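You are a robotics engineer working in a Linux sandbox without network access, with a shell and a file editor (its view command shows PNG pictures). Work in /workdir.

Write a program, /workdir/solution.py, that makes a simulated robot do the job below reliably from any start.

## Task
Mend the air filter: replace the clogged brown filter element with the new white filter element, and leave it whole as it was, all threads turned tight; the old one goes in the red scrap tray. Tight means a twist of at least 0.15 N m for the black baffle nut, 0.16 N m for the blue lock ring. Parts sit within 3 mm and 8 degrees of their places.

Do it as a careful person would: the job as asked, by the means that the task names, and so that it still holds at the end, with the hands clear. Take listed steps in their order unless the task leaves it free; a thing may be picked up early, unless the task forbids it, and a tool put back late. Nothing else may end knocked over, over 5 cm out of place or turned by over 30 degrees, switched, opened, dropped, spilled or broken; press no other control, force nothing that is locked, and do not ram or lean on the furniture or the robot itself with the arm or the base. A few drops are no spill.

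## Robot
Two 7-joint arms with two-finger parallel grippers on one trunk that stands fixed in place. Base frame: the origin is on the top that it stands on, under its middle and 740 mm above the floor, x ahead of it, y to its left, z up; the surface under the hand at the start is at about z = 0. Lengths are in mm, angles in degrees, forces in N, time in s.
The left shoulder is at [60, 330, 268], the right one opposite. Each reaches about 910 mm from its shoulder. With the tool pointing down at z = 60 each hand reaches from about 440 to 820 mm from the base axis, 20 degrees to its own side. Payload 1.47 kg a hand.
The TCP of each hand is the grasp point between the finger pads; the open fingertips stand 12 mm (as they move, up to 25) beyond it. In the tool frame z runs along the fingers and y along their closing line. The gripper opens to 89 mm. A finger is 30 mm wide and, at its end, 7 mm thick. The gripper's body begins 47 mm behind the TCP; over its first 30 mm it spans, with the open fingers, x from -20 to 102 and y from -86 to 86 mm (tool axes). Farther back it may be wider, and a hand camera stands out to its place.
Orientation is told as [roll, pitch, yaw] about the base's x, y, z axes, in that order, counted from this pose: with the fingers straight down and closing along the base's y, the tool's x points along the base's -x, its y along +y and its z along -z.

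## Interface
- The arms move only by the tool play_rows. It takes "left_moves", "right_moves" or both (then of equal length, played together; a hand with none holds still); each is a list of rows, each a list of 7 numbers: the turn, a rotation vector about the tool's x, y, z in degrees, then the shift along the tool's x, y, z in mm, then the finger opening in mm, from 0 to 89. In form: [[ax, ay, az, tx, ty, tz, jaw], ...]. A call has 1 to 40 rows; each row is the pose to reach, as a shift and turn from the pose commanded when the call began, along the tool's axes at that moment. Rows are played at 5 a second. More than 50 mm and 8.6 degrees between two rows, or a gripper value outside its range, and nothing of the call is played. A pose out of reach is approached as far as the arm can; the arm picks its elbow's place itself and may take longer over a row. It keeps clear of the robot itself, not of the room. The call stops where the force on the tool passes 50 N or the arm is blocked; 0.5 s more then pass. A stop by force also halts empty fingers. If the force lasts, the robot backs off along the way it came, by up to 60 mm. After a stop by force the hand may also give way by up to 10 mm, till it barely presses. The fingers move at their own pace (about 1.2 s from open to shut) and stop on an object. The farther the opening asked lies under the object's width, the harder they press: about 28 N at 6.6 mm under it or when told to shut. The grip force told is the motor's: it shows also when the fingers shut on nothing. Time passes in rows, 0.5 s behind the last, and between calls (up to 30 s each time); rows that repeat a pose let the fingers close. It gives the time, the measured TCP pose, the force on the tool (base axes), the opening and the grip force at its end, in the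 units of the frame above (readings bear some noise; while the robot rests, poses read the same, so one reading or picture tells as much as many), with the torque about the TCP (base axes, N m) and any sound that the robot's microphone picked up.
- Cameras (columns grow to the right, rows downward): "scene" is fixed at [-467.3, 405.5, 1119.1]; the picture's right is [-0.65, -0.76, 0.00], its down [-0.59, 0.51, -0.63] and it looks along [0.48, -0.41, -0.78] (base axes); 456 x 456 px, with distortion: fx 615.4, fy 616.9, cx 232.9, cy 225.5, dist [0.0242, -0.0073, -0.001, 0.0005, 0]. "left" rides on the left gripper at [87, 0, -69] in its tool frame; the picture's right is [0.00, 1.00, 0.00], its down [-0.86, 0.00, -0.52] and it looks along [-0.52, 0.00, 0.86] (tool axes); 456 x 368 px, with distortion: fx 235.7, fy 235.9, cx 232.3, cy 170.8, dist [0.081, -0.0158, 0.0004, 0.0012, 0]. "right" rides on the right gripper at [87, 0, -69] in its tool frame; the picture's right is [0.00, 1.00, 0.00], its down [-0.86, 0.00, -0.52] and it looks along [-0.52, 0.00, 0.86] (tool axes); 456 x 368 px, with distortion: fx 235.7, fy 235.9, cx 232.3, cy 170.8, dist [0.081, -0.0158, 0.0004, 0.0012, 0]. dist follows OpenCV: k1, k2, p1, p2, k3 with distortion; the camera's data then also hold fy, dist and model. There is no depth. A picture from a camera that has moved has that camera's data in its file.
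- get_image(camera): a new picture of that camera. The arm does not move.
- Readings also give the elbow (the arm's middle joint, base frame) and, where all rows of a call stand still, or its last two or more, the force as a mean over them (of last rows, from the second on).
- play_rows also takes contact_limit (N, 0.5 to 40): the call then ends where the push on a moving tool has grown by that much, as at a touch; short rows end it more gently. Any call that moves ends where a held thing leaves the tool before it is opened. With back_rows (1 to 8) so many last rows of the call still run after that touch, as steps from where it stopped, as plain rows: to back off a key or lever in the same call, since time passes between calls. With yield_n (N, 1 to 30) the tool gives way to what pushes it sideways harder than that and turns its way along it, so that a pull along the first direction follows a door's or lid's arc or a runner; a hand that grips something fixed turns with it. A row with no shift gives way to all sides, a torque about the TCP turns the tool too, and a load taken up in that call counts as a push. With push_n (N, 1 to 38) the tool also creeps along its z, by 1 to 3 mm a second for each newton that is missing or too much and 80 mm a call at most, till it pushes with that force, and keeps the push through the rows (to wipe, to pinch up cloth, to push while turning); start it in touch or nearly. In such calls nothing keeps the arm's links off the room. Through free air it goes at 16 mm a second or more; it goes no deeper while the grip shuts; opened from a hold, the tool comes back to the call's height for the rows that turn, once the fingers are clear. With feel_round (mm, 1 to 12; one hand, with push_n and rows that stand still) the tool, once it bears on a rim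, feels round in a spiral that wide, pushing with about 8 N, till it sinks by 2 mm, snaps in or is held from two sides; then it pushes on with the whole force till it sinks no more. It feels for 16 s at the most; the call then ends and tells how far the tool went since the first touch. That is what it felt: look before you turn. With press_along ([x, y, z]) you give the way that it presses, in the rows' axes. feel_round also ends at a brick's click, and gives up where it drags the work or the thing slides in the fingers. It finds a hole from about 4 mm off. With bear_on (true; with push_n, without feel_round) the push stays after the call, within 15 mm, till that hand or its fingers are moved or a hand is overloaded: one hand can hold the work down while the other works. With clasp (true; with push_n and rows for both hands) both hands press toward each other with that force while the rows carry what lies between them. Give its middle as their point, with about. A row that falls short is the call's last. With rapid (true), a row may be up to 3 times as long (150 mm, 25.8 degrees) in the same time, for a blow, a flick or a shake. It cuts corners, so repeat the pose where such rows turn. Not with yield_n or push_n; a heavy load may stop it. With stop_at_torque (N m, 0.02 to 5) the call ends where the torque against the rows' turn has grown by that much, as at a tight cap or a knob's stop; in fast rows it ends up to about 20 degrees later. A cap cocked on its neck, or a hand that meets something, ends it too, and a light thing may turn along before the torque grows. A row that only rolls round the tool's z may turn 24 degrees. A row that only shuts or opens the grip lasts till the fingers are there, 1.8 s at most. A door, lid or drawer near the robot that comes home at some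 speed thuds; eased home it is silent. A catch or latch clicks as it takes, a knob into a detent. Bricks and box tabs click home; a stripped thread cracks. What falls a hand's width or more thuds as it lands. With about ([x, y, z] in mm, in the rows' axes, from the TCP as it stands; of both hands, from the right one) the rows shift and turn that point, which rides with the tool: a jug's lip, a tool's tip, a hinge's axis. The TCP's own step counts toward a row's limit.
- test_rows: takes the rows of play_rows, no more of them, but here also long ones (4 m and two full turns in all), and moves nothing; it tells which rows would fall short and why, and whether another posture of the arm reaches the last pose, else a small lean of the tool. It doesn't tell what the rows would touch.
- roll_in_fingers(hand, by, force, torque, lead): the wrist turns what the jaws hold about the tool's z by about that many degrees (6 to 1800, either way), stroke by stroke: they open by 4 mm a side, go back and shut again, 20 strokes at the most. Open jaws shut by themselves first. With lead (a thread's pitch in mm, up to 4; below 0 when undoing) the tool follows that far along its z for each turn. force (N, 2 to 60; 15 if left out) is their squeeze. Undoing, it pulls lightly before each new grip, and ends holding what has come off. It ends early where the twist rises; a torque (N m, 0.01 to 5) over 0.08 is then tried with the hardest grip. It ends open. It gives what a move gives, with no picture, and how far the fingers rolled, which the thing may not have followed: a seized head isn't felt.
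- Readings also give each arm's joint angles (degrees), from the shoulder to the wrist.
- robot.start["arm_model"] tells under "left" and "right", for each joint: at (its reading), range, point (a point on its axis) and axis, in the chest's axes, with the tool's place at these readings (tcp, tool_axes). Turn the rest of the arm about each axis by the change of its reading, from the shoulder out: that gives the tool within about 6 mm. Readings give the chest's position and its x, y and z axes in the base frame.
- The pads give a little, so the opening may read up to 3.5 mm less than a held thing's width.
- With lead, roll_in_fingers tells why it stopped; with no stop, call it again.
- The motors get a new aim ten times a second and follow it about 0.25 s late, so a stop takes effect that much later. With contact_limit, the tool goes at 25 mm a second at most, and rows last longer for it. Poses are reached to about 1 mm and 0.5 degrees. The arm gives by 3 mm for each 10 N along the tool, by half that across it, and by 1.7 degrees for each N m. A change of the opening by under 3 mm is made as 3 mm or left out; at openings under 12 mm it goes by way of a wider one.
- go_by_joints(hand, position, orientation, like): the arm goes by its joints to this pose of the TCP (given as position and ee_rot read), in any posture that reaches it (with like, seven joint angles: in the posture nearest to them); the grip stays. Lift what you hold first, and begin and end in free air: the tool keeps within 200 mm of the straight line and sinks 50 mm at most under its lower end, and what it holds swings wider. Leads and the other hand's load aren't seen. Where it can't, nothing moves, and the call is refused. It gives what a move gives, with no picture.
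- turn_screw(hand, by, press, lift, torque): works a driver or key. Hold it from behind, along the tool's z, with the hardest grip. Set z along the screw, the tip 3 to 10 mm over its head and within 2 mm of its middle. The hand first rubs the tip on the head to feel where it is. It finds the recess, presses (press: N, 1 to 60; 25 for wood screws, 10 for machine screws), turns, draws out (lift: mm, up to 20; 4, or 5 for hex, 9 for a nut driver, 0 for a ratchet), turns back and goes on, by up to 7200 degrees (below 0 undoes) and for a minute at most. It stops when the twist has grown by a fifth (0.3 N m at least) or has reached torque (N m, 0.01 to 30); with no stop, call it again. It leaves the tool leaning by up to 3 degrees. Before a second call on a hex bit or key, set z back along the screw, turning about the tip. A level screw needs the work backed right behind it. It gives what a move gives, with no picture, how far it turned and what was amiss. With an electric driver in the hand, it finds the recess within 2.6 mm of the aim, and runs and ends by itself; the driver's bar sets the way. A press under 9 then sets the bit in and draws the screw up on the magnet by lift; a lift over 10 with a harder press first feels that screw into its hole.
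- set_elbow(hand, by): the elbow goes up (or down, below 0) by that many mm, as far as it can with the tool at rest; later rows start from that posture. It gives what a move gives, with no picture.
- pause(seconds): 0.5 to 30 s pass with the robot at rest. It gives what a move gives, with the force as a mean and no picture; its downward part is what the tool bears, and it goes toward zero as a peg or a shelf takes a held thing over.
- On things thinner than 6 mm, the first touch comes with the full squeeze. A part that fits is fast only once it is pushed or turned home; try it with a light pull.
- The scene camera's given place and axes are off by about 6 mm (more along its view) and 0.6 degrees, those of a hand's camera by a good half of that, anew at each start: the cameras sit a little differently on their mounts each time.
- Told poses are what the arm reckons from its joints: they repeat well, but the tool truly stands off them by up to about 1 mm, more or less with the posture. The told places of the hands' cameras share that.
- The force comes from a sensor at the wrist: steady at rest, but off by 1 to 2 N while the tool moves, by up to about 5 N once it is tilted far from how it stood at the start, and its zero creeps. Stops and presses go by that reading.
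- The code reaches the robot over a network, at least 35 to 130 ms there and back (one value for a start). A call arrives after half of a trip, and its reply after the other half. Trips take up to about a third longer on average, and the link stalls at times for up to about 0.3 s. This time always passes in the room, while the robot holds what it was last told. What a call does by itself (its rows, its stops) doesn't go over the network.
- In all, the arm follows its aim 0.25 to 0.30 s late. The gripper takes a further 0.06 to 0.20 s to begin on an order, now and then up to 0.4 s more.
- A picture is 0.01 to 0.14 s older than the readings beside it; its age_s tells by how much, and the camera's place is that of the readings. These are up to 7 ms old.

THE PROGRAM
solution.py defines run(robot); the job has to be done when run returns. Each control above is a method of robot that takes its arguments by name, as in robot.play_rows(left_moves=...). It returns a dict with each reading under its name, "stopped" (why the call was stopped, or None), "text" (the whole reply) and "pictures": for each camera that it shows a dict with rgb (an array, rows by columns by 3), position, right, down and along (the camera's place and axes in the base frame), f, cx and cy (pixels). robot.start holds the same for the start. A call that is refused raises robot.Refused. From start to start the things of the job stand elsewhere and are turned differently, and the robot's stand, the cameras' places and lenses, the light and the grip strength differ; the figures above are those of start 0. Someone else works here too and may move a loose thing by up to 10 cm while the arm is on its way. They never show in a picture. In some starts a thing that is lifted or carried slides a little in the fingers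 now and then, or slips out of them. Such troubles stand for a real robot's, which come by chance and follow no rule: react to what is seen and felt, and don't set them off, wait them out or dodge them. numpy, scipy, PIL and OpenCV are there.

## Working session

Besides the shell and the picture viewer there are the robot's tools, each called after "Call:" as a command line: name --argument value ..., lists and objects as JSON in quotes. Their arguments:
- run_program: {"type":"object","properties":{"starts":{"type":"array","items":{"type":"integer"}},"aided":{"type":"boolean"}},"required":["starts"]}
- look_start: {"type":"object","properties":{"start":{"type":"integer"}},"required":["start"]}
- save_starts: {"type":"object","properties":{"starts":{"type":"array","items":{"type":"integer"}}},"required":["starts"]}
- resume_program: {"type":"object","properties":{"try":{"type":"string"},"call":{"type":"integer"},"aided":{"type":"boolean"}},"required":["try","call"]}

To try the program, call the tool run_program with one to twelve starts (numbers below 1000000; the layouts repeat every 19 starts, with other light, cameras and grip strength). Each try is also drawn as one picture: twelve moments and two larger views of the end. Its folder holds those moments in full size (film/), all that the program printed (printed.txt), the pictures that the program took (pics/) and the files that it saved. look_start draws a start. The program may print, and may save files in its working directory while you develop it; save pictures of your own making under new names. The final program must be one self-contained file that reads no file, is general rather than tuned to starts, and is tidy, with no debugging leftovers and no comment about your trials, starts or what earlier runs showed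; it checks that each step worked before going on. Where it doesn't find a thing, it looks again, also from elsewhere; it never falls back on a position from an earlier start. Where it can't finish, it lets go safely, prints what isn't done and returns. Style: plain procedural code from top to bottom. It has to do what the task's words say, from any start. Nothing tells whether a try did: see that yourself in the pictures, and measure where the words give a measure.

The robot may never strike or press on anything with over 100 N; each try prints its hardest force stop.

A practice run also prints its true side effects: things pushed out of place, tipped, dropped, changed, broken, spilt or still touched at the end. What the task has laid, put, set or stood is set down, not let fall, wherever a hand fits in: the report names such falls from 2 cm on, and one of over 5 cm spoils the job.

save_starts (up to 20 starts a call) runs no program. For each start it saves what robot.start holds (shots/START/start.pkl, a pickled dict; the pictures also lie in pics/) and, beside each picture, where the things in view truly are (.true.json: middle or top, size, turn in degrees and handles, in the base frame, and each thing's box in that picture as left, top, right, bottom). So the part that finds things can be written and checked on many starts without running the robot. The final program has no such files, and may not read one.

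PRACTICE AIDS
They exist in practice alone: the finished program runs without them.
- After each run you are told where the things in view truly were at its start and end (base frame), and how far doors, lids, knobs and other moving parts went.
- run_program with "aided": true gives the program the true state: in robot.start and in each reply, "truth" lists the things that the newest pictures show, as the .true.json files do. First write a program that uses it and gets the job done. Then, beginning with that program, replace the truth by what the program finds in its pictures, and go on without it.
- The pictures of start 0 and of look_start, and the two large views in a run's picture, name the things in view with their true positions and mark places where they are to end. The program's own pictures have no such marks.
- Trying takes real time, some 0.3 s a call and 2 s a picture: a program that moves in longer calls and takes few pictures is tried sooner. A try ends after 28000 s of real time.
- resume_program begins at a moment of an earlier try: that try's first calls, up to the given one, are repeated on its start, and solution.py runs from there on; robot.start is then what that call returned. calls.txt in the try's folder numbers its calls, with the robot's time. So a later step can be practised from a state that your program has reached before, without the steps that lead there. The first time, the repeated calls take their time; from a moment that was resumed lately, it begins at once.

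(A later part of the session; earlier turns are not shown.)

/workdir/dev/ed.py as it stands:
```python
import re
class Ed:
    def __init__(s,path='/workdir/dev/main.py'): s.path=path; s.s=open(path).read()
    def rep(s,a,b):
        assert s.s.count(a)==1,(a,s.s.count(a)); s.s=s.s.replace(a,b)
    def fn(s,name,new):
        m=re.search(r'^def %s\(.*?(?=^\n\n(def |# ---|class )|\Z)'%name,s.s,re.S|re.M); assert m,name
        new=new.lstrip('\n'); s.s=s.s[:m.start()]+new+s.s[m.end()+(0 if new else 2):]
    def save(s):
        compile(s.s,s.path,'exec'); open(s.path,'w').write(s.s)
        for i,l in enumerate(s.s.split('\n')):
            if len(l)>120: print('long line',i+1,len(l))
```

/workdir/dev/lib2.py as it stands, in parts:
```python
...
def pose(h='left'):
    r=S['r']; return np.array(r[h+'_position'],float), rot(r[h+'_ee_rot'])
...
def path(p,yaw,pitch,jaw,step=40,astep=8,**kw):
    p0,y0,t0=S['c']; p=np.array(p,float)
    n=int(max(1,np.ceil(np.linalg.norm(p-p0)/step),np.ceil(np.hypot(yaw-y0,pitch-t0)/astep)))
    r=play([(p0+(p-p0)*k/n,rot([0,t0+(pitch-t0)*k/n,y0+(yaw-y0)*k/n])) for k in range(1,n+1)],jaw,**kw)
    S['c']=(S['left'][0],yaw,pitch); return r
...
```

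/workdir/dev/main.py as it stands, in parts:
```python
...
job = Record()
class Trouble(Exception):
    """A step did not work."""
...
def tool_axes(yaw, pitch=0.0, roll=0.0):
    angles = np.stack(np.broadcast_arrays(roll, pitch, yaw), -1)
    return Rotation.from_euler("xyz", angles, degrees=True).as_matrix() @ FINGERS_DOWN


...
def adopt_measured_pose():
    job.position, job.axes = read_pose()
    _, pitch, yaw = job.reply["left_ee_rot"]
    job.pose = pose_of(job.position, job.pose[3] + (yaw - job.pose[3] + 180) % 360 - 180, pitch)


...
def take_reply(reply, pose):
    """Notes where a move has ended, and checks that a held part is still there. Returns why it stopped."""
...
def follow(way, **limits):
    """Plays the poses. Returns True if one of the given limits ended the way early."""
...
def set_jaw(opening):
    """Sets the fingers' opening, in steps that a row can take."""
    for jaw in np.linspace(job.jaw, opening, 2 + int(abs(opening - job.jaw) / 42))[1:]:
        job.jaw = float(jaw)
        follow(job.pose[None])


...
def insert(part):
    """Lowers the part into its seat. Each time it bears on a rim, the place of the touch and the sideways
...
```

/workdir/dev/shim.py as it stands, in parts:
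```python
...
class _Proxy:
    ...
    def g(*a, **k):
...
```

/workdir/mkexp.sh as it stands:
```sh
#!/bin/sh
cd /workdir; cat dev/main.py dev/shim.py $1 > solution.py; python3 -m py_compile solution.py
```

Call:
run_program --starts '[1,2,3,4,5,6]' --aided true

```text
start 1: the program ran to its end; ended at 168 s after 101 calls; force stops 0; side effects: none; picture: runs/039_start1/film.png
truly, at the start (base frame, mm): new white filter element middle [121.0, -110.0, 18.0], turned -116.0 degrees; clear filter bowl middle [190.0, -170.0, 95.0], turned -90.0 degrees; grey bowl guard middle [190.0, -170.0, 90.0], turned -90.0 degrees; black baffle nut middle [190.0, -170.0, 95.0], turned -90.0 degrees; blue lock ring middle [190.0, -170.0, 61.0], turned -90.0 degrees; scrap top [305.0, 233.0, 4.0], turned -92.0 degrees; leaflet middle [429.0, -246.0, 133.0], turned -75.0 degrees
truly, at the end (base frame, mm): new white filter element middle [121.0, -110.0, 18.0], turned -116.0 degrees; clear filter bowl middle [190.0, -170.0, 95.0], turned -90.0 degrees; grey bowl guard middle [195.0, -45.0, 29.0], turned -87.0 degrees; black baffle nut middle [190.0, -170.0, 95.0], turned -90.0 degrees; blue lock ring middle [196.0, -44.0, 8.0], turned -39.0 degrees; clogged brown filter element middle [190.0, -170.0, 70.0], turned -90.0 degrees; scrap top [305.0, 233.0, 4.0], turned -92.0 degrees; leaflet middle [429.0, -246.0, 133.0], turned -75.0 degrees; red scrap tray middle [305.0, 233.0, 18.0], turned -92.0 degrees
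slip bowl guard [203. -90. 224.]
Trouble: the bowl guard slipped out of the fingers.
Trouble: row 1 steps farther than a row can; nothing moved.
Trouble: row 1 steps farther than a row can; nothing moved.
Trouble: row 1 steps farther than a row can; nothing moved.
Trouble: row 1 steps farther than a row can; nothing moved.
Trouble: row 1 steps farther than a row can; nothing moved.
Trouble: row 1 steps farther than a row can; nothing moved.
Trouble: row 1 steps farther than a row can; nothing moved.
Trouble: row 1 steps farther than a row can; nothing moved.
Trouble: row 1 steps farther than a row can; nothing moved.
Not done: take off the bowl guard with the lock ring; take off the bowl; unscrew the baffle nut; take off the baffle nut; put the clogged element in the tray; fit the new element; screw the baffle nut on tight; fit the bowl; fit the bowl guard and screw the lock ring on tight; draw the hand clear.

start 2: the program ran to its end; ended at 169 s after 100 calls; force stops 0; side effects: none; picture: runs/039_start2/film.png
truly, at the start (base frame, mm): new white filter element middle [274.0, 62.0, 18.0], turned -33.0 degrees; clear filter bowl middle [140.0, -120.0, 95.0], turned -90.0 degrees; grey bowl guard middle [140.0, -120.0, 90.0], turned -90.0 degrees; black baffle nut middle [140.0, -120.0, 95.0], turned -90.0 degrees; blue lock ring middle [140.0, -120.0, 61.0], turned -90.0 degrees; scrap top [386.0, 202.0, 4.0], turned -121.0 degrees; leaflet middle [406.0, -256.0, 133.0], turned -75.0 degrees; red scrap tray middle [386.0, 202.0, 18.0], turned -121.0 degrees
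truly, at the end (base frame, mm): new white filter element middle [274.0, 62.0, 18.0], turned -33.0 degrees; clear filter bowl middle [140.0, -120.0, 95.0], turned -91.0 degrees; grey bowl guard middle [151.0, 11.0, 29.0], turned -81.0 degrees; black baffle nut middle [140.0, -120.0, 95.0], turned -90.0 degrees; blue lock ring middle [151.0, 12.0, 8.0], turned -37.0 degrees; clogged brown filter element middle [140.0, -120.0, 70.0], turned -90.0 degrees; scrap top [386.0, 202.0, 4.0], turned -121.0 degrees; leaflet middle [406.0, -256.0, 133.0], turned -75.0 degrees; red scrap tray middle [386.0, 202.0, 18.0], turned -121.0 degrees
slip bowl guard [148. -43. 224.]
Trouble: the bowl guard slipped out of the fingers.
Trouble: row 1 steps farther than a row can; nothing moved.
Trouble: row 1 steps farther than a row can; nothing moved.
Trouble: row 1 steps farther than a row can; nothing moved.
Trouble: row 1 steps farther than a row can; nothing moved.
Trouble: row 1 steps farther than a row can; nothing moved.
Trouble: row 1 steps farther than a row can; nothing moved.
Trouble: row 1 steps farther than a row can; nothing moved.
Trouble: row 1 steps farther than a row can; nothing moved.
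Trouble: row 1 steps farther than a row can; nothing moved.
Not done: take off the bowl guard with the lock ring; take off the bowl; unscrew the baffle nut; take off the baffle nut; put the clogged element in the tray; fit the new element; screw the baffle nut on tight; fit the bowl; fit the bowl guard and screw the lock ring on tight; draw the hand clear.

start 3: the program ran to its end; ended at 195 s after 118 calls; force stops 0; side effects: none; picture: runs/039_start3/film.png
truly, at the start (base frame, mm): new white filter element middle [117.0, -51.0, 18.0], turned -118.0 degrees; clear filter bowl middle [190.0, -170.0, 95.0], turned -90.0 degrees; grey bowl guard middle [190.0, -170.0, 90.0], turned -90.0 degrees; black baffle nut middle [190.0, -170.0, 95.0], turned -90.0 degrees; blue lock ring middle [190.0, -170.0, 61.0], turned -90.0 degrees; clogged brown filter element middle [190.0, -170.0, 70.0], turned -90.0 degrees; scrap top [279.0, 116.0, 4.0], turned 158.0 degrees; leaflet middle [474.0, -180.0, 133.0], turned -89.0 degrees; red scrap tray middle [279.0, 116.0, 18.0], turned 158.0 degrees
truly, at the end (base frame, mm): new white filter element middle [117.0, -51.0, 18.0], turned -118.0 degrees; clear filter bowl middle [191.0, -168.0, 100.0], turned -105.0 degrees; grey bowl guard middle [290.0, -56.0, 29.0], turned -90.0 degrees; black baffle nut middle [190.0, -170.0, 95.0], turned -90.0 degrees; blue lock ring middle [290.0, -56.0, 8.0], turned -44.0 degrees; clogged brown filter element middle [190.0, -170.0, 70.0], turned -90.0 degrees; leaflet middle [474.0, -180.0, 133.0], turned -89.0 degrees; red scrap tray middle [279.0, 116.0, 18.0], turned 158.0 degrees
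slip filter bowl [ 190. -169.  208.]
Trouble: the filter bowl slipped out of the fingers.
Trouble: row 1 steps farther than a row can; nothing moved.
Trouble: row 1 steps farther than a row can; nothing moved.
Trouble: row 1 steps farther than a row can; nothing moved.
Trouble: row 1 steps farther than a row can; nothing moved.
Trouble: row 1 steps farther than a row can; nothing moved.
Trouble: row 1 steps farther than a row can; nothing moved.
Trouble: row 1 steps farther than a row can; nothing moved.
Trouble: row 1 steps farther than a row can; nothing moved.
Trouble: row 1 steps farther than a row can; nothing moved.
Not done: take off the bowl; unscrew the baffle nut; take off the baffle nut; put the clogged element in the tray; fit the new element; screw the baffle nut on tight; fit the bowl; fit the bowl guard and screw the lock ring on tight; draw the hand clear.

start 4: the program ran to its end; ended at 195 s after 120 calls; force stops 0; side effects: none; picture: runs/039_start4/film.png
truly, at the start (base frame, mm): new white filter element middle [228.0, -177.0, 18.0], turned -44.0 degrees; clear filter bowl middle [140.0, -120.0, 95.0], turned -90.0 degrees; grey bowl guard middle [140.0, -120.0, 90.0], turned -90.0 degrees; black baffle nut middle [140.0, -120.0, 95.0], turned -90.0 degrees; blue lock ring middle [140.0, -120.0, 61.0], turned -90.0 degrees; scrap top [419.0, 114.0, 4.0], turned -69.0 degrees; leaflet middle [411.0, -233.0, 133.0], turned -103.0 degrees; red scrap tray middle [419.0, 114.0, 18.0], turned -69.0 degrees
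truly, at the end (base frame, mm): new white filter element middle [228.0, -177.0, 18.0], turned -44.0 degrees; clear filter bowl middle [213.0, 38.0, 20.0], turned -25.0 degrees; black baffle nut middle [140.0, -120.0, 95.0], turned -90.0 degrees; clogged brown filter element middle [140.0, -120.0, 70.0], turned -90.0 degrees; leaflet middle [411.0, -233.0, 133.0], turned -103.0 degrees; red scrap tray middle [419.0, 114.0, 18.0], turned -69.0 degrees
slip filter bowl [170. -50. 208.]
Trouble: the filter bowl slipped out of the fingers.
Trouble: row 1 steps farther than a row can; nothing moved.
Trouble: row 1 steps farther than a row can; nothing moved.
Trouble: row 1 steps farther than a row can; nothing moved.
Trouble: row 1 steps farther than a row can; nothing moved.
Trouble: row 1 steps farther than a row can; nothing moved.
Trouble: row 1 steps farther than a row can; nothing moved.
Trouble: row 1 steps farther than a row can; nothing moved.
Trouble: row 1 steps farther than a row can; nothing moved.
Trouble: row 1 steps farther than a row can; nothing moved.
Not done: take off the bowl; unscrew the baffle nut; take off the baffle nut; put the clogged element in the tray; fit the new element; screw the baffle nut on tight; fit the bowl; fit the bowl guard and screw the lock ring on tight; draw the hand clear.

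start 5: the program ran to its end; ended at 163 s after 100 calls; force stops 0; side effects: none; picture: runs/039_start5/film.png
truly, at the start (base frame, mm): new white filter element middle [102.0, -40.0, 18.0], turned -137.0 degrees; clear filter bowl middle [140.0, -170.0, 95.0], turned -90.0 degrees; grey bowl guard middle [140.0, -170.0, 90.0], turned -90.0 degrees; black baffle nut middle [140.0, -170.0, 95.0], turned -90.0 degrees; blue lock ring middle [140.0, -170.0, 61.0], turned -90.0 degrees; clogged brown filter element middle [140.0, -170.0, 70.0], turned -90.0 degrees; scrap top [288.0, -123.0, 4.0], turned 88.0 degrees; leaflet middle [479.0, -188.0, 133.0], turned -95.0 degrees; red scrap tray middle [288.0, -123.0, 18.0], turned 88.0 degrees
truly, at the end (base frame, mm): new white filter element middle [102.0, -40.0, 18.0], turned -137.0 degrees; clear filter bowl middle [140.0, -170.0, 95.0], turned -90.0 degrees; grey bowl guard middle [176.0, -71.0, 29.0], turned -86.0 degrees; black baffle nut middle [140.0, -170.0, 95.0], turned -90.0 degrees; blue lock ring middle [176.0, -71.0, 12.0], turned -41.0 degrees; clogged brown filter element middle [140.0, -170.0, 70.0], turned -90.0 degrees; scrap top [288.0, -123.0, 4.0], turned 88.0 degrees; red scrap tray middle [288.0, -123.0, 18.0], turned 88.0 degrees; leaflet middle [479.0, -188.0, 133.0], turned -95.0 degrees
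slip bowl guard [177. -75. 224.]
Trouble: the bowl guard slipped out of the fingers.
Trouble: row 1 steps farther than a row can; nothing moved.
Trouble: row 1 steps farther than a row can; nothing moved.
Trouble: row 1 steps farther than a row can; nothing moved.
Trouble: row 1 steps farther than a row can; nothing moved.
Trouble: row 1 steps farther than a row can; nothing moved.
Trouble: row 1 steps farther than a row can; nothing moved.
Trouble: row 1 steps farther than a row can; nothing moved.
Trouble: row 1 steps farther than a row can; nothing moved.
Trouble: row 1 steps farther than a row can; nothing moved.
Not done: take off the bowl guard with the lock ring; take off the bowl; unscrew the baffle nut; take off the baffle nut; put the clogged element in the tray; fit the new element; screw the baffle nut on tight; fit the bowl; fit the bowl guard and screw the lock ring on tight; draw the hand clear.

start 6: the program ran to its end; ended at 170 s after 105 calls; force stops 0; side effects: none; picture: runs/039_start6/film.png
truly, at the start (base frame, mm): new white filter element middle [180.0, 49.0, 18.0], turned 54.0 degrees; clear filter bowl middle [190.0, -70.0, 95.0], turned -90.0 degrees; grey bowl guard middle [190.0, -70.0, 90.0], turned -90.0 degrees; black baffle nut middle [190.0, -70.0, 95.0], turned -90.0 degrees; blue lock ring middle [190.0, -70.0, 61.0], turned -90.0 degrees; scrap top [339.0, 263.0, 4.0], turned -94.0 degrees; leaflet middle [453.0, -180.0, 133.0], turned -77.0 degrees; red scrap tray middle [339.0, 263.0, 18.0], turned -94.0 degrees
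truly, at the end (base frame, mm): new white filter element middle [180.0, 49.0, 18.0], turned 54.0 degrees; clear filter bowl middle [190.0, -70.0, 95.0], turned -90.0 degrees; grey bowl guard middle [251.0, 20.0, 33.0], turned -62.0 degrees; black baffle nut middle [190.0, -70.0, 95.0], turned -90.0 degrees; blue lock ring middle [249.0, 16.0, 12.0], turned -20.0 degrees; clogged brown filter element middle [190.0, -70.0, 70.0], turned -90.0 degrees; scrap top [339.0, 263.0, 4.0], turned -94.0 degrees; leaflet middle [453.0, -180.0, 133.0], turned -77.0 degrees; red scrap tray middle [339.0, 263.0, 18.0], turned -94.0 degrees
slip bowl guard [248.  13. 224.]
Trouble: the bowl guard slipped out of the fingers.
Trouble: row 1 steps farther than a row can; nothing moved.
Trouble: row 1 steps farther than a row can; nothing moved.
Trouble: row 1 steps farther than a row can; nothing moved.
Trouble: row 1 steps farther than a row can; nothing moved.
Trouble: row 1 steps farther than a row can; nothing moved.
Trouble: row 1 steps farther than a row can; nothing moved.
Trouble: row 1 steps farther than a row can; nothing moved.
Trouble: row 1 steps farther than a row can; nothing moved.
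Trouble: row 1 steps farther than a row can; nothing moved.
Not done: take off the bowl guard with the lock ring; take off the bowl; unscrew the baffle nut; take off the baffle nut; put the clogged element in the tray; fit the new element; screw the baffle nut on tight; fit the bowl; fit the bowl guard and screw the lock ring on tight; draw the hand clear.
```

```bash
cd /workdir && grep -A22 SLIP runs/039_start1/log.txt | cut -c1-220; tail -5 runs/039_start1/calls.txt; grep -n -A6 "^def set_jaw" solution.py; grep -n -B1 -A8 "^def locate" solution.py
```

```text
      SLIP bowl guard [202.78 -90.01 224.4  225.     0.  ] 0.0
    ! travel the bowl guard slipped out of the fingers
  ! lower_onto the bowl guard slipped out of the fingers
! set_aside the bowl guard slipped out of the fingers
> back_off
  #90 play 1 t 167.0 [203.2, -90.5, 224.1] [0.0, -0.3, -135.1] F [0.0, -0.3, 0.1] T [0.04, 0.0, 0.0] w 36.7 0.0 E [56.9, 298.0, 564.0] 
> set_aside bowl guard
  > take bowl guard
    > pick_up bowl guard
      > hover_over bowl guard
        > locate bowl guard
        ! locate REFUSED row 1 steps farther than a row can; nothing moved
      ! hover_over REFUSED row 1 steps farther than a row can; nothing moved
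    ! pick_up REFUSED row 1 steps farther than a row can; nothing moved
  ! take REFUSED row 1 steps farther than a row can; nothing moved
! set_aside REFUSED row 1 steps farther than a row can; nothing moved
> back_off
! back_off REFUSED row 1 steps farther than a row can; nothing moved
> back_off
! back_off REFUSED row 1 steps farther than a row can; nothing moved
> back_off
! back_off REFUSED row 1 steps farther than a row can; nothing moved
> stand_down
88 160.9 s play_rows
89 162.1 s go_by_joints
90 163.9 s play_rows
91 166.2 s play_rows
92 167.0 s play_rows
225:def set_jaw(opening):
226-    """Sets the fingers' opening, in steps that a row can take."""
227-    for jaw in np.linspace(job.jaw, opening, 2 + int(abs(opening - job.jaw) / 42))[1:]:
228-        job.jaw = float(jaw)
229-        follow(job.pose[None])
230-
231-
803-
804:def locate(part):
805-    """Finds a lost part and the way it rests. What looks like it from afar has to do so from close by, too."""
806-    set_jaw(89)
807-    for view in views_around(part.last_place, 260):
808-        rests = possible_rests(view, part)
809-        for _ in range(2):
810-            guess = best_rest([view], part, rests)
811-            if guess.score < part.sure - 0.1:
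812-                break
```

```bash
cd /workdir && python3 - <<'E'
import sys; sys.path.insert(0,'dev')
from ed import Ed
e=Ed()
e.fn('set_jaw','''def set_jaw(opening):
    job.jaw = float(opening)
    follow(job.pose[None])
''')
e.fn('take_reply','''def take_reply(reply, pose):
    """Notes where a move has ended, and checks that a held part is still there. Returns why it stopped."""
    job.reply = reply
    stopped = reply["stopped"] or ("out of reach" if "out of reach" in reply["text"] else None)
    slipped = job.held and (reply["left_gripper_width"] < job.held.width - 4 or reply["left_grasp_force"] < 3)
    if stopped or slipped:
        adopt_measured_pose()
    else:
        job.pose, job.position, job.axes = pose, pose[:3], tool_axes(*pose[3:])
    if slipped:
        part, job.held = job.held.part, None
        part.last_place = job.position
        raise Trouble(f"the {part.name} slipped out of the fingers")
    return stopped
''')
e.save()
E
./mkexp.sh dev/e4.py
```

```text
(no output)
```

Call:
run_program --starts '[1,2,3,4,5,6]' --aided true

```text
start 1: the program ran to its end; ended at 1525 s after 937 calls; force stops 0; side effects: af bowl on the floor; picture: runs/040_start1/film.png
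truly, at the start (base frame, mm): new white filter element middle [121.0, -110.0, 18.0], turned -116.0 degrees; clear filter bowl middle [190.0, -170.0, 95.0], turned -90.0 degrees; grey bowl guard middle [190.0, -170.0, 90.0], turned -90.0 degrees; black baffle nut middle [190.0, -170.0, 95.0], turned -90.0 degrees; blue lock ring middle [190.0, -170.0, 61.0], turned -90.0 degrees; scrap top [305.0, 233.0, 4.0], turned -92.0 degrees; leaflet middle [429.0, -246.0, 133.0], turned -75.0 degrees
truly, at the end (base frame, mm): new white filter element middle [190.0, -170.0, 70.0], turned 20.0 degrees; grey bowl guard middle [200.0, 20.0, 29.0], turned -77.0 degrees; black baffle nut middle [190.0, -170.0, 95.0], turned -45.0 degrees; blue lock ring middle [201.0, 21.0, 8.0], turned -34.0 degrees; clogged brown filter element middle [306.0, 234.0, 22.0], turned -128.0 degrees; scrap top [305.0, 233.0, 4.0], turned -92.0 degrees; leaflet middle [429.0, -246.0, 133.0], turned -75.0 degrees
slip bowl guard [203. -90. 224.]
Trouble: the bowl guard slipped out of the fingers.
slip baffle nut [ 203. -102.  141.]
Trouble: the baffle nut slipped out of the fingers.
Trouble: the arm cannot go to [240.   0. 141. 219.  39.] (it found no way there; nothing moved).
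slip clogged element [220. -68. 179.]
Trouble: the clogged element slipped out of the fingers.
slip new element [ 156. -140.  164.]
Trouble: the new element slipped out of the fingers.
Trouble: the arm cannot go to [240.   0. 164. 180.  70.] (it found no way there; nothing moved).
Trouble: the arm cannot go to [210. -90. 164. 179.  63.] (it found no way there; nothing moved).
slip baffle nut [240. 100. 141.]
Trouble: the baffle nut slipped out of the fingers.
The baffle nut is tight at 0.27 N m.
slip filter bowl [240. -53. 208.]
Trouble: the filter bowl slipped out of the fingers.
Trouble: I cannot find the filter bowl.
Trouble: I cannot find the filter bowl.
Trouble: I cannot find the filter bowl.
Trouble: I cannot find the filter bowl.
Not done: fit the bowl; fit the bowl guard and screw the lock ring on tight.

start 2: the program ran to its end; ended at 1300 s after 674 calls; force stops 0; side effects: none; picture: runs/040_start2/film.png
truly, at the start (base frame, mm): new white filter element middle [274.0, 62.0, 18.0], turned -33.0 degrees; clear filter bowl middle [140.0, -120.0, 95.0], turned -90.0 degrees; grey bowl guard middle [140.0, -120.0, 90.0], turned -90.0 degrees; black baffle nut middle [140.0, -120.0, 95.0], turned -90.0 degrees; blue lock ring middle [140.0, -120.0, 61.0], turned -90.0 degrees; scrap top [386.0, 202.0, 4.0], turned -121.0 degrees; leaflet middle [406.0, -256.0, 133.0], turned -75.0 degrees; red scrap tray middle [386.0, 202.0, 18.0], turned -121.0 degrees
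truly, at the end (base frame, mm): new white filter element middle [140.0, -121.0, 70.0], turned -32.0 degrees; clear filter bowl middle [140.0, -120.0, 95.0], turned -94.0 degrees; grey bowl guard middle [140.0, -120.0, 90.0], turned -92.0 degrees; black baffle nut middle [140.0, -120.0, 95.0], turned 68.0 degrees; blue lock ring middle [140.0, -120.0, 61.0], turned -60.0 degrees; clogged brown filter element middle [387.0, 201.0, 16.0], turned 75.0 degrees; scrap top [386.0, 202.0, 4.0], turned -121.0 degrees; leaflet middle [406.0, -256.0, 133.0], turned -75.0 degrees
slip bowl guard [148. -43. 224.]
Trouble: the bowl guard slipped out of the fingers.
slip clogged element [201. -40. 179.]
Trouble: the clogged element slipped out of the fingers.
Trouble: the fingers did not get hold of the clogged element.
Trouble: the fingers did not get hold of the clogged element.
The baffle nut is tight at 0.28 N m.
slip bowl guard [340.  75. 224.]
Trouble: the bowl guard slipped out of the fingers.
The lock ring is tight at 0.44 N m.
The filter is mended.

start 3: the program ran to its end; ended at 1332 s after 727 calls; force stops 0; side effects: none; picture: runs/040_start3/film.png
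truly, at the start (base frame, mm): new white filter element middle [117.0, -51.0, 18.0], turned -118.0 degrees; clear filter bowl middle [190.0, -170.0, 95.0], turned -90.0 degrees; grey bowl guard middle [190.0, -170.0, 90.0], turned -90.0 degrees; black baffle nut middle [190.0, -170.0, 95.0], turned -90.0 degrees; blue lock ring middle [190.0, -170.0, 61.0], turned -90.0 degrees; clogged brown filter element middle [190.0, -170.0, 70.0], turned -90.0 degrees; scrap top [279.0, 116.0, 4.0], turned 158.0 degrees; leaflet middle [474.0, -180.0, 133.0], turned -89.0 degrees; red scrap tray middle [279.0, 116.0, 18.0], turned 158.0 degrees
truly, at the end (base frame, mm): new white filter element middle [189.0, -171.0, 70.0], turned -88.0 degrees; clear filter bowl middle [190.0, -170.0, 95.0], turned -13.0 degrees; grey bowl guard middle [190.0, -171.0, 90.0], turned -89.0 degrees; black baffle nut middle [190.0, -170.0, 95.0], turned -8.0 degrees; blue lock ring middle [190.0, -170.0, 61.0], turned -44.0 degrees; clogged brown filter element middle [279.0, 117.0, 22.0], turned -100.0 degrees; scrap top [279.0, 116.0, 4.0], turned 158.0 degrees; leaflet middle [474.0, -180.0, 133.0], turned -89.0 degrees; red scrap tray middle [279.0, 116.0, 18.0], turned 158.0 degrees
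slip filter bowl [ 190. -169.  208.]
Trouble: the filter bowl slipped out of the fingers.
slip baffle nut [ 190. -169.  141.]
Trouble: the baffle nut slipped out of the fingers.
Trouble: the baffle nut did not come off.
slip clogged element [233. -28. 194.]
Trouble: the clogged element slipped out of the fingers.
The baffle nut is tight at 0.34 N m.
slip filter bowl [408. 183. 208.]
Trouble: the filter bowl slipped out of the fingers.
The lock ring is tight at 0.31 N m.
The filter is mended.

start 4: the program ran to its end; ended at 1053 s after 608 calls; force stops 0; side effects: none; picture: runs/040_start4/film.png
truly, at the start (base frame, mm): new white filter element middle [228.0, -177.0, 18.0], turned -44.0 degrees; clear filter bowl middle [140.0, -120.0, 95.0], turned -90.0 degrees; grey bowl guard middle [140.0, -120.0, 90.0], turned -90.0 degrees; black baffle nut middle [140.0, -120.0, 95.0], turned -90.0 degrees; blue lock ring middle [140.0, -120.0, 61.0], turned -90.0 degrees; scrap top [419.0, 114.0, 4.0], turned -69.0 degrees; leaflet middle [411.0, -233.0, 133.0], turned -103.0 degrees; red scrap tray middle [419.0, 114.0, 18.0], turned -69.0 degrees
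truly, at the end (base frame, mm): black baffle nut middle [339.0, 315.0, 15.0], turned 133.0 degrees; blue lock ring middle [201.0, 20.0, 8.0], turned -177.0 degrees; scrap top [419.0, 114.0, 4.0], turned -69.0 degrees; red scrap tray middle [419.0, 114.0, 18.0], turned -69.0 degrees; leaflet middle [411.0, -233.0, 133.0], turned -103.0 degrees
slip bowl guard [192. -65. 224.]
Trouble: the bowl guard slipped out of the fingers.
Trouble: the fingers did not get hold of the bowl guard.
Trouble: the fingers did not get hold of the bowl guard.
slip filter bowl [ 140. -120.  208.]
Trouble: the filter bowl slipped out of the fingers.
slip baffle nut [190. -60. 141.]
Trouble: the baffle nut slipped out of the fingers.
Trouble: the fingers did not get hold of the baffle nut.
Trouble: the baffle nut slipped out of the fingers.
Trouble: I cannot find the baffle nut.
Trouble: the hand cannot get to [242. 161.  12.].
Trouble: the arm cannot go to [210. -90. 141. 225.  70.] (it found no way there; nothing moved).
Not done: take off the baffle nut; put the clogged element in the tray; fit the new element; screw the baffle nut on tight; fit the bowl; fit the bowl guard and screw the lock ring on tight.

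start 5: the program ran to its end; ended at 627 s after 339 calls; force stops 0; side effects: none; picture: runs/040_start5/film.png
truly, at the start (base frame, mm): new white filter element middle [102.0, -40.0, 18.0], turned -137.0 degrees; clear filter bowl middle [140.0, -170.0, 95.0], turned -90.0 degrees; grey bowl guard middle [140.0, -170.0, 90.0], turned -90.0 degrees; black baffle nut middle [140.0, -170.0, 95.0], turned -90.0 degrees; blue lock ring middle [140.0, -170.0, 61.0], turned -90.0 degrees; clogged brown filter element middle [140.0, -170.0, 70.0], turned -90.0 degrees; scrap top [288.0, -123.0, 4.0], turned 88.0 degrees; leaflet middle [479.0, -188.0, 133.0], turned -95.0 degrees; red scrap tray middle [288.0, -123.0, 18.0], turned 88.0 degrees
truly, at the end (base frame, mm): new white filter element middle [102.0, -40.0, 18.0], turned -137.0 degrees; clear filter bowl middle [335.0, 64.0, 43.0], turned -90.0 degrees; grey bowl guard middle [245.0, 35.0, 29.0], turned -71.0 degrees; black baffle nut middle [204.0, -93.0, 7.0], turned 30.0 degrees; blue lock ring middle [245.0, 35.0, 8.0], turned -28.0 degrees; clogged brown filter element middle [140.0, -170.0, 70.0], turned -90.0 degrees; scrap top [288.0, -123.0, 4.0], turned 88.0 degrees; red scrap tray middle [288.0, -123.0, 18.0], turned 88.0 degrees; leaflet middle [479.0, -188.0, 133.0], turned -95.0 degrees
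slip bowl guard [177. -75. 224.]
Trouble: the bowl guard slipped out of the fingers.
slip baffle nut [203. -96. 141.]
Trouble: the baffle nut slipped out of the fingers.
Trouble: the fingers did not get hold of the baffle nut.
Trouble: the fingers did not get hold of the baffle nut.
Trouble: the fingers did not get hold of the baffle nut.
Trouble: the fingers did not get hold of the baffle nut.
Not done: take off the baffle nut; put the clogged element in the tray; fit the new element; screw the baffle nut on tight; fit the bowl; fit the bowl guard and screw the lock ring on tight.

start 6: the program ran to its end; ended at 1337 s after 734 calls; force stops 0; side effects: none; picture: runs/040_start6/film.png
truly, at the start (base frame, mm): new white filter element middle [180.0, 49.0, 18.0], turned 54.0 degrees; clear filter bowl middle [190.0, -70.0, 95.0], turned -90.0 degrees; grey bowl guard middle [190.0, -70.0, 90.0], turned -90.0 degrees; black baffle nut middle [190.0, -70.0, 95.0], turned -90.0 degrees; blue lock ring middle [190.0, -70.0, 61.0], turned -90.0 degrees; scrap top [339.0, 263.0, 4.0], turned -94.0 degrees; leaflet middle [453.0, -180.0, 133.0], turned -77.0 degrees; red scrap tray middle [339.0, 263.0, 18.0], turned -94.0 degrees
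truly, at the end (base frame, mm): new white filter element middle [191.0, -71.0, 70.0], turned 19.0 degrees; clear filter bowl middle [190.0, -71.0, 95.0], turned -92.0 degrees; grey bowl guard middle [191.0, -71.0, 90.0], turned -39.0 degrees; black baffle nut middle [190.0, -70.0, 95.0], turned 9.0 degrees; blue lock ring middle [190.0, -70.0, 61.0], turned 4.0 degrees; clogged brown filter element middle [340.0, 263.0, 22.0], turned -137.0 degrees; scrap top [339.0, 263.0, 4.0], turned -94.0 degrees; leaflet middle [453.0, -180.0, 133.0], turned -77.0 degrees; red scrap tray middle [339.0, 263.0, 18.0], turned -94.0 degrees
slip bowl guard [248.  13. 224.]
Trouble: the bowl guard slipped out of the fingers.
slip filter bowl [190. -70. 208.]
Trouble: the filter bowl slipped out of the fingers.
slip clogged element [267.  93. 194.]
Trouble: the clogged element slipped out of the fingers.
slip new element [185. -10. 164.]
Trouble: the new element slipped out of the fingers.
The baffle nut is tight at 0.25 N m.
slip filter bowl [397. 146. 208.]
Trouble: the filter bowl slipped out of the fingers.
The lock ring is tight at 0.39 N m.
The filter is mended.
```

```bash
cd /workdir && cat > dev/g.sh <<'E'
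#!/bin/sh
# usage: g.sh run from to : key lines of a log
awk -v a=$2 -v b=$3 'NR>=a&&NR<=b{print NR": "$0}' runs/$1/log.txt | grep -E '^[0-9]+: *(< (locate|choose_grip|free_spot|see_again|best_rest)|! (travel|pick_up|locate|lower_onto|hover_over)|SLIP|#.*stopped)' | sed 's/  */ /g' | cut -c1-${4:-200}
E
chmod +x dev/g.sh; grep -n SLIP runs/040_start5/log.txt runs/040_start4/log.txt runs/040_start2/log.txt| cut -c1-90; dev/g.sh 040_start5 385 480
```

```text
runs/040_start5/log.txt:133:      SLIP bowl guard [177.34 -74.76 224.4  225.     0.  ] 2.9
runs/040_start5/log.txt:371:      SLIP baffle nut [203.46 -95.93 140.85 225.     0.  ] 2.9
runs/040_start4/log.txt:138:      SLIP bowl guard [192.24 -65.11 224.4  225.     0.  ] 0.0
runs/040_start4/log.txt:533:      SLIP filter bowl [ 139.54 -120.15  207.5   225.      0. 
runs/040_start4/log.txt:723:      SLIP baffle nut [189.77 -60.08 140.85 225.     0.  ] 7.9
runs/040_start2/log.txt:135:      SLIP bowl guard [147.58 -42.67 224.4  225.     0.  ] 2.9
runs/040_start2/log.txt:414:    SLIP clogged element [201.4  -39.54 179.1  225.     0.  ] 
runs/040_start2/log.txt:907:      SLIP bowl guard [340.05  74.71 224.4  225.     0.  ] 0.0
387: < best_rest baffle nut {foot=[203.55 -91.88 0. ] axis=[0. 0. 1.] merit=36.14 score=0.84} TRUTH [[204.0, -93.0, 7.0], 0, [0.0, 15.0]]
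400: < best_rest baffle nut {foot=[203.73 -92.07 0. ] axis=[0. 0. 1.] merit=64.70 score=0.74} TRUTH [[204.0, -93.0, 7.0], 0, [0.0, 15.0]]
401: < locate baffle nut None TRUTH [[204.0, -93.0, 7.0], 0, [0.0, 15.0]] mid [203.73 -92.07 7.25] tilt 0
403: < choose_grip baffle nut {pose=[203.73 -92.07 27.5 165. 0. ] width=29.60 pitch=0 cost=1.20} 
412: < see_again baffle nut True TRUTH [[204.0, -93.0, 7.0], 0, [0.0, 15.0]] mid [203.51 -91.83 7.25] tilt 0
417: < see_again baffle nut True TRUTH [[204.0, -93.0, 7.0], 0, [0.0, 15.0]] mid [203.55 -91.9 7.25] tilt 0
419: #270 play 5 t 538.8 [203.4, -92.7, 30.8] [0.4, 0.0, 165.0] F [0.6, -0.8, 2.2] T [-0.02, 0.08, 0.02] w 50.0 0.3 E [163.0, 228.1, 528.0] stopped in row 5 (left hand): the force on the tool changed 
420: ! pick_up the fingers did not get hold of the baffle nut
436: < best_rest baffle nut {foot=[203.45 -91.7 0. ] axis=[0. 0. 1.] merit=36.69 score=0.83} TRUTH [[204.0, -93.0, 7.0], 0, [0.0, 15.0]]
449: < best_rest baffle nut {foot=[203.88 -92.18 0. ] axis=[0. 0. 1.] merit=71.17 score=0.79} TRUTH [[204.0, -93.0, 7.0], 0, [0.0, 15.0]]
450: < locate baffle nut None TRUTH [[204.0, -93.0, 7.0], 0, [0.0, 15.0]] mid [203.88 -92.18 7.25] tilt 0
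452: < choose_grip baffle nut {pose=[203.88 -92.18 27.5 135. 0. ] width=29.60 pitch=0 cost=1.80} 
461: < see_again baffle nut True TRUTH [[204.0, -93.0, 7.0], 0, [0.0, 15.0]] mid [203.63 -91.74 7.25] tilt 0
466: < see_again baffle nut True TRUTH [[204.0, -93.0, 7.0], 0, [0.0, 15.0]] mid [203.69 -91.87 7.25] tilt 0
468: #292 play 5 t 568.0 [204.3, -91.8, 31.0] [0.2, 0.0, 134.8] F [0.6, -0.2, 2.1] T [0.04, 0.09, 0.0] w 50.0 0.1 E [159.1, 225.9, 528.9] stopped in row 5 (left hand): the force on the tool changed by
469: ! pick_up the fingers did not get hold of the baffle nut
```

```bash
cd /workdir && dev/g.sh 040_start4 138 500 190 | grep -v best_rest; echo; dev/g.sh 040_start4 723 1300 190 | grep -v best_rest
```

```text
138: SLIP bowl guard [192.24 -65.11 224.4 225. 0. ] 0.0
139: ! travel the bowl guard slipped out of the fingers
140: ! lower_onto the bowl guard slipped out of the fingers
212: < locate bowl guard None TRUTH [[264.0, -30.0, 26.0], 99, [-11.0, 64.0]] mid [263.65 -31.21 27.75] tilt 98
214: < choose_grip bowl guard {pose=[269.05 -28.72 36.96 204.77 20. ] pitch=20 width=44.50 cost=15.00} 
223: < see_again bowl guard True TRUTH [[264.0, -30.0, 26.0], 99, [-11.0, 64.0]] mid [264.12 -30.17 27.75] tilt 98
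228: < see_again bowl guard True TRUTH [[264.0, -30.0, 26.0], 99, [-11.0, 64.0]] mid [264.06 -29.71 27.75] tilt 98
232: ! pick_up the fingers did not get hold of the bowl guard
298: < locate bowl guard None TRUTH [[264.0, -30.0, 26.0], 99, [-11.0, 64.0]] mid [263.28 -30.99 27.75] tilt 98
300: < choose_grip bowl guard {pose=[268.72 -28.58 36.96 23.92 0. ] pitch=0 width=44.50 cost=15.00} 
309: < see_again bowl guard True TRUTH [[264.0, -30.0, 26.0], 99, [-11.0, 64.0]] mid [262.16 -30.08 27.75] tilt 98
314: < see_again bowl guard True TRUTH [[264.0, -30.0, 26.0], 99, [-11.0, 64.0]] mid [262.08 -30.53 27.75] tilt 98
318: ! pick_up the fingers did not get hold of the bowl guard
384: < locate bowl guard None TRUTH [[264.0, -29.0, 26.0], 99, [-11.0, 63.0]] mid [263.95 -28.97 28.22] tilt 99
386: < choose_grip bowl guard {pose=[279.27 -22.1 35.56 204.15 0. ] pitch=70 width=44.50 cost=4.50} 
395: < see_again bowl guard True TRUTH [[264.0, -29.0, 26.0], 99, [-11.0, 63.0]] mid [264.15 -28.99 28.22] tilt 99
400: < see_again bowl guard True TRUTH [[264.0, -29.0, 26.0], 99, [-11.0, 63.0]] mid [264.4 -28.79 28.22] tilt 99
409: < free_spot bowl guard ([200. 35. 0.], 60.00) 
439: #245 play 25 t 460.7 [201.2, 35.9, 58.4] [-0.3, 70.1, 59.6] F [0.4, -0.2, 2.0] T [0.14, -0.07, -0.04] w 44.9 27.7 E [213.8, 380.9, 517.0] stopped in row 20 (left hand): the force on the
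467: < locate bowl guard None TRUTH [[208.0, 48.0, 29.0], 0, [0.0, 58.0]] mid [208. 47.64 29. ] tilt 0
469: < choose_grip bowl guard {pose=[208. 47.64 51. 225. 0. ] width=44.50 pitch=0 cost=0.00} 
478: < see_again bowl guard True TRUTH [[208.0, 48.0, 29.0], 0, [0.0, 58.0]] mid [207.83 47.86 29. ] tilt 0
483: < see_again bowl guard True TRUTH [[208.0, 48.0, 29.0], 0, [0.0, 58.0]] mid [207.9 47.7 29. ] tilt 0
492: < free_spot bowl guard ([200. 20. 0.], 225.00) 

723: SLIP baffle nut [189.77 -60.08 140.85 225. 0. ] 7.99999999989784
724: ! travel the baffle nut slipped out of the fingers
725: ! lower_onto the baffle nut slipped out of the fingers
755: < locate baffle nut None TRUTH [[204.0, -50.0, 11.0], 162, [-3.0, 24.0]] mid [205.46 -49.31 7.25] tilt 180
757: < choose_grip baffle nut {pose=[205.46 -49.31 27.2 255. 0. ] pitch=70 width=29.60 cost=4.50} 
766: < see_again baffle nut True TRUTH [[204.0, -50.0, 11.0], 162, [-3.0, 24.0]] mid [204.55 -51.85 7.25] tilt 180
771: < see_again baffle nut True TRUTH [[204.0, -50.0, 11.0], 162, [-3.0, 24.0]] mid [204.5 -51.88 7.25] tilt 180
773: #450 play 5 t 876.8 [204.3, -52.4, 30.8] [-0.1, 0.0, -104.9] F [0.2, 0.4, 2.1] T [-0.03, 0.06, 0.0] w 49.9 0.7 E [122.9, 239.8, 545.1] stopped in row 5 (left hand): the force on the too
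774: ! pick_up the fingers did not get hold of the baffle nut
836: < locate baffle nut None TRUTH [[204.0, -50.0, 11.0], 162, [-3.0, 24.0]] mid [205.36 -50.03 7.25] tilt 180
838: < choose_grip baffle nut {pose=[205.36 -50.03 30.84 240. -20. ] pitch=70 width=29.60 cost=1.50} 
847: < see_again baffle nut True TRUTH [[204.0, -50.0, 11.0], 162, [-3.0, 24.0]] mid [204.52 -52.22 7.25] tilt 180
852: < see_again baffle nut True TRUTH [[204.0, -50.0, 11.0], 162, [-3.0, 24.0]] mid [204.92 -52.35 7.25] tilt 180
861: < free_spot baffle nut ([335. 320. 0.], 225.00) 
873: #504 go_b 0 t 945.8 [318.1, 302.8, 71.5] [-0.4, 70.1, -135.4] F [0.1, -0.4, 0.8] T [-0.05, 0.08, 0.08] w 22.1 0.0 E [87.1, 258.0, 556.0] stopped (left hand): the held thing left the too
874: ! travel the baffle nut slipped out of the fingers
875: ! lower_onto the baffle nut slipped out of the fingers
889: ! travel the arm cannot go to [318. 303. 151. 225. 70.] (it found no way there; nothing moved)
891: ! travel the arm cannot go to [318. 303. 151. 225. 70.] (it found no way there; nothing moved)
893: ! travel the arm cannot go to [318. 303. 151. 225. 70.] (it found no way there; nothing moved)
895: ! travel the arm cannot go to [318. 303. 151. 225. 70.] (it found no way there; nothing moved)
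897: ! travel the arm cannot go to [318. 303. 151. 225. 70.] (it found no way there; nothing moved)
899: ! travel the arm cannot go to [318. 303. 151. 225. 70.] (it found no way there; nothing moved)
901: ! travel the arm cannot go to [318. 303. 151. 225. 70.] (it found no way there; nothing moved)
903: ! travel the arm cannot go to [318. 303. 151. 225. 70.] (it found no way there; nothing moved)
905: ! travel the arm cannot go to [318. 303. 151. 225. 70.] (it found no way there; nothing moved)
906: ! locate I cannot find the baffle nut
907: ! hover_over I cannot find the baffle nut
908: ! pick_up I cannot find the baffle nut
943: < locate baffle nut None TRUTH [[320.0, 319.0, 7.0], 180, [0.0, 15.0]] mid [320.02 319.24 7.25] tilt 180
945: < choose_grip baffle nut {pose=[320.02 319.24 31.39 150. -30. ] pitch=70 width=29.60 cost=0.00} 
954: < see_again baffle nut True TRUTH [[320.0, 319.0, 7.0], 180, [0.0, 15.0]] mid [321.17 319. 7.25] tilt 180
959: < see_again baffle nut True TRUTH [[320.0, 319.0, 7.0], 180, [0.0, 15.0]] mid [321.3 318.59 7.25] tilt 180
975: < free_spot baffle nut ([335. 320. 0.], 225.00) 
998: #558 play 17 t 1014.4 [318.4, 302.0, 23.4] [-0.5, 69.7, -135.3] F [-2.5, -2.1, 6.9] T [-0.53, 0.53, 0.03] w 29.5 26.9 E [3.1, 139.0, 489.1] stopped in row 4 (left hand): the force on th
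1027: ! travel the arm cannot go to [210. -90. 141. 225. 70.] (it found no way there; nothing moved)
```

```bash
cd /workdir && dev/g.sh 040_start2 414 620 190 | grep -v best_rest; echo; sed -n 960,1030p runs/040_start4/log.txt | cut -c1-200 | grep -v '>' | tail -32
```

```text
414: SLIP clogged element [201.4 -39.54 179.1 225. 0. ] 0.0
415: ! travel the clogged element slipped out of the fingers
442: < locate clogged element None TRUTH [[93.0, -4.0, 12.0], 90, [-5.0, 29.0]] mid [92.97 -3.92 12.25] tilt 90
446: < choose_grip clogged element {pose=[ 92.97 -3.92 30.84 169.37 -20. ] pitch=-20 width=24.60 cost=15.00} 
460: < see_again clogged element True TRUTH [[93.0, -4.0, 12.0], 90, [-5.0, 29.0]] mid [93.67 -3.62 12.25] tilt 90
465: < see_again clogged element True TRUTH [[93.0, -4.0, 12.0], 90, [-5.0, 29.0]] mid [93.74 -3.69 12.25] tilt 90
467: #302 play 7 t 597.9 [93.8, -3.6, 36.2] [-0.1, -20.1, 169.5] F [-0.1, 0.2, 0.9] T [0.0, -0.03, 0.0] w 44.8 0.4 E [88.9, 262.1, 555.9] stopped in row 7 (left hand): the force on the tool 
468: ! pick_up the fingers did not get hold of the clogged element
495: < locate clogged element None TRUTH [[93.0, -4.0, 12.0], 90, [-5.0, 29.0]] mid [92.71 -4.11 12.25] tilt 90
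499: < choose_grip clogged element {pose=[ 92.71 -4.11 30.84 169.23 -20. ] pitch=-20 width=24.60 cost=15.00} 
512: < see_again clogged element True TRUTH [[93.0, -4.0, 12.0], 90, [-5.0, 29.0]] mid [93.78 -3.68 12.25] tilt 90
517: < see_again clogged element True TRUTH [[93.0, -4.0, 12.0], 90, [-5.0, 29.0]] mid [93.83 -3.69 12.25] tilt 90
519: #329 play 7 t 632.3 [93.8, -4.1, 36.3] [-0.1, -20.0, 169.1] F [0.0, -0.3, 0.3] T [0.03, -0.02, -0.03] w 44.8 0.1 E [88.9, 261.2, 556.0] stopped in row 7 (left hand): the force on the to
520: ! pick_up the fingers did not get hold of the clogged element
553: < locate clogged element None TRUTH [[93.0, -4.0, 12.0], 90, [-5.0, 29.0]] mid [92.66 -3.88 12.25] tilt 90
557: < choose_grip clogged element {pose=[ 92.66 -3.88 30.84 169.45 -20. ] pitch=-20 width=24.60 cost=15.00} 
570: < see_again clogged element True TRUTH [[93.0, -4.0, 12.0], 90, [-5.0, 29.0]] mid [93.68 -3.82 12.25] tilt 90
575: < see_again clogged element True TRUTH [[93.0, -4.0, 12.0], 90, [-5.0, 29.0]] mid [93.45 -3.59 12.25] tilt 90
599: #375 play 21 t 694.4 [387.1, 201.2, 34.5] [-0.1, -20.0, 165.2] F [0.1, -0.1, 0.8] T [0.0, 0.02, -0.01] w 24.8 27.5 E [175.1, 303.9, 540.9] stopped in row 16 (left hand): the force on th
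611: < see_again clogged element True TRUTH [[387.0, 201.0, 16.0], 90, [-1.0, 33.0]] mid [387.1 200.89 16.35] tilt 90
618: < choose_grip new element {pose=[275.3 61.8 44. 225. 0. ] width=24.60 pitch=0 cost=0.00} 

      #557 picture 86
    < seen_slide baffle nut -0.76 TRUTH [[335.0, 319.0, 30.0], 80, [9.0, 51.0]] held [ 8.24  0.   15.33] 70.0 foot [330.96 314.91  28.77]
    #558 play 17 t 1014.4 [318.4, 302.0, 23.4] [-0.5, 69.7, -135.3] F [-2.5, -2.1, 6.9] T [-0.53, 0.53, 0.03] w 29.5 26.9 E [3.1, 139.0, 489.1] stopped in row 4 (left hand): the force on the tool chan
      #559 play 1 t 1015.7 [318.1, 301.9, 23.4] [0.7, 69.7, -134.6] F [0.6, -1.3, 1.9] T [-0.1, 0.19, 0.2] w 49.7 0.0 E [1.9, 139.9, 488.9] 
      #560 play 7 t 1017.8 [318.2, 302.4, 83.9] [0.7, 69.8, -134.7] F [0.6, -0.3, 0.4] T [-0.02, 0.06, 0.12] w 49.7 0.1 E [93.2, 290.0, 561.0] 
    #561 go_b 0 t 1019.5 [319.1, 301.7, 99.2] [-0.5, 69.5, -135.7] F [0.6, -0.4, 0.2] T [-0.01, 0.05, 0.11] w 49.7 0.1 E [95.2, 324.0, 563.9] 
    #562 go_b 0 t 1020.9 [318.8, 302.2, 113.0] [-0.4, 69.5, -135.7] F [0.4, -0.6, 0.4] T [0.0, 0.06, 0.12] w 49.7 0.1 E [65.1, 336.0, 566.1] 
    #563 go_b 0 t 1022.4 [318.3, 301.5, 126.8] [-0.2, 69.8, -135.4] F [0.2, -0.5, 0.2] T [0.0, 0.03, 0.08] w 49.7 0.0 E [9.1, 330.0, 561.0] 
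    #564 go_b 0 t 1023.4 [318.2, 301.6, 140.9] [-0.2, 69.8, -135.4] F [0.5, -0.6, 0.4] T [0.0, 0.06, 0.13] w 49.7 0.1 E [-32.1, 335.9, 551.0] 
    #565 go_b 0 t 1025.3 [319.1, 227.0, 141.2] [0.0, 69.7, -135.3] F [0.2, -0.5, 0.3] T [0.0, 0.04, 0.09] w 49.7 0.1 E [52.1, 302.1, 564.1] 
    #566 go_b 0 t 1026.4 [320.2, 150.0, 140.8] [0.3, 69.6, -134.9] F [0.5, -0.6, 0.7] T [-0.03, 0.1, 0.13] w 49.7 0.1 E [95.1, 253.8, 554.0] 
    #567 go_b 0 t 1028.4 [320.3, 149.4, 260.0] [0.4, 69.6, -134.9] F [0.1, -0.5, 0.1] T [0.02, 0.02, 0.08] w 49.7 0.1 E [34.9, 329.8, 564.7] 
    #568 go_b 0 t 1029.9 [320.1, 187.7, 259.0] [-0.4, 69.9, -135.7] F [0.9, -0.8, 0.4] T [0.0, 0.09, 0.18] w 49.7 0.0 E [-83.0, 325.1, 529.1] 
    #569 go_b 0 t 1031.0 [319.5, 225.9, 260.1] [-0.3, 69.8, -135.6] F [0.3, -0.6, 0.7] T [-0.03, 0.07, 0.11] w 49.7 0.1 E [-151.1, 326.7, 478.0] 
    #570 go_b 0 t 1032.4 [299.5, 168.9, 229.7] [-0.1, 69.6, -135.5] F [0.3, -0.6, 0.6] T [-0.03, 0.08, 0.12] w 49.7 0.0 E [-14.9, 325.1, 555.9] 
    #571 go_b 0 t 1033.7 [279.6, 112.9, 200.3] [-0.2, 69.7, -135.7] F [0.6, -0.6, 0.6] T [-0.03, 0.09, 0.14] w 49.7 0.1 E [71.9, 272.0, 560.0] 
    #572 go_b 0 t 1035.3 [239.7, -0.4, 140.4] [-0.3, 69.7, -135.4] F [0.5, -0.4, 0.6] T [-0.03, 0.08, 0.11] w 49.7 0.0 E [70.9, 153.0, 507.1] 
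    #573 go_b 0 t 1036.3 [239.8, -0.3, 260.5] [-0.3, 69.3, -135.7] F [0.7, -0.7, 0.3] T [0.01, 0.07, 0.18] w 49.7 0.1 E [71.1, 209.0, 539.9] 
    #574 go_b 0 t 1037.6 [259.8, 75.3, 259.9] [0.2, 69.7, -135.4] F [0.4, -0.7, 0.3] T [0.01, 0.05, 0.13] w 49.7 0.0 E [65.0, 273.9, 560.0] 
    #575 go_b 0 t 1039.1 [279.7, 150.9, 260.0] [-0.6, 69.6, -135.8] F [0.4, -0.6, 0.4] T [0.0, 0.06, 0.12] w 49.7 0.0 E [-31.1, 331.0, 551.0] 
    #576 go_b 0 t 1040.4 [259.7, 125.5, 200.4] [0.6, 69.6, -134.8] F [0.7, -0.5, 0.4] T [-0.02, 0.08, 0.14] w 49.7 0.0 E [59.1, 283.0, 562.2] 
    #577 go_b 0 t 1041.7 [239.7, 99.2, 140.9] [0.3, 69.9, -134.8] F [0.8, -0.6, 0.2] T [0.01, 0.07, 0.17] w 49.7 0.0 E [75.9, 218.2, 543.2] 
    #578 go_b 0 t 1043.0 [240.6, 100.3, 260.0] [-0.4, 69.6, -135.6] F [0.3, -0.5, 0.3] T [0.0, 0.04, 0.1] w 49.7 0.1 E [45.0, 296.9, 562.8] 
    #579 go_b 0 t 1044.2 [249.8, 125.1, 259.4] [-0.5, 69.8, -135.7] F [0.5, -0.7, 0.2] T [0.01, 0.04, 0.14] w 49.7 0.1 E [-0.0, 317.0, 559.0] 
    #580 go_b 0 t 1045.3 [259.8, 150.5, 259.3] [-0.3, 69.7, -135.7] F [0.5, -0.8, 0.1] T [0.03, 0.05, 0.16] w 49.7 0.1 E [-88.1, 327.9, 525.9] 
    #581 go_b 0 t 1046.6 [279.4, 201.3, 259.2] [-0.7, 69.8, -136.0] F [0.3, -0.7, 0.5] T [-0.01, 0.07, 0.13] w 49.7 0.1 E [-180.0, 330.9, 445.1] 
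    #582 go_b 0 t 1047.9 [270.7, 164.3, 245.1] [0.1, 69.7, -135.1] F [0.7, -0.5, 0.4] T [-0.01, 0.09, 0.15] w 49.7 0.1 E [-95.0, 324.9, 522.1] 
    #583 go_b 0 t 1049.2 [261.8, 127.7, 229.6] [0.4, 69.4, -135.0] F [0.4, -0.8, 0.7] T [-0.01, 0.09, 0.16] w 49.7 0.0 E [23.2, 304.0, 562.1] 
    #584 go_b 0 t 1050.5 [245.4, 55.2, 199.9] [-0.1, 69.6, -135.3] F [0.7, -0.4, 0.8] T [-0.05, 0.11, 0.14] w 49.7 0.0 E [92.0, 225.1, 544.9] 
  ! travel the arm cannot go to [210. -90. 141. 225.  70.] (it found no way there; nothing moved)
! stand_down the arm cannot go to [210. -90. 141. 225.  70.] (it found no way there; nothing moved)
  #585 play 1 t 1051.3 [245.1, 55.3, 200.2] [-0.1, 69.5, -135.3] F [0.7, -0.6, 0.7] T [-0.03, 0.11, 0.16] w 49.7 0.1 E [91.1, 224.8, 545.0] 
```

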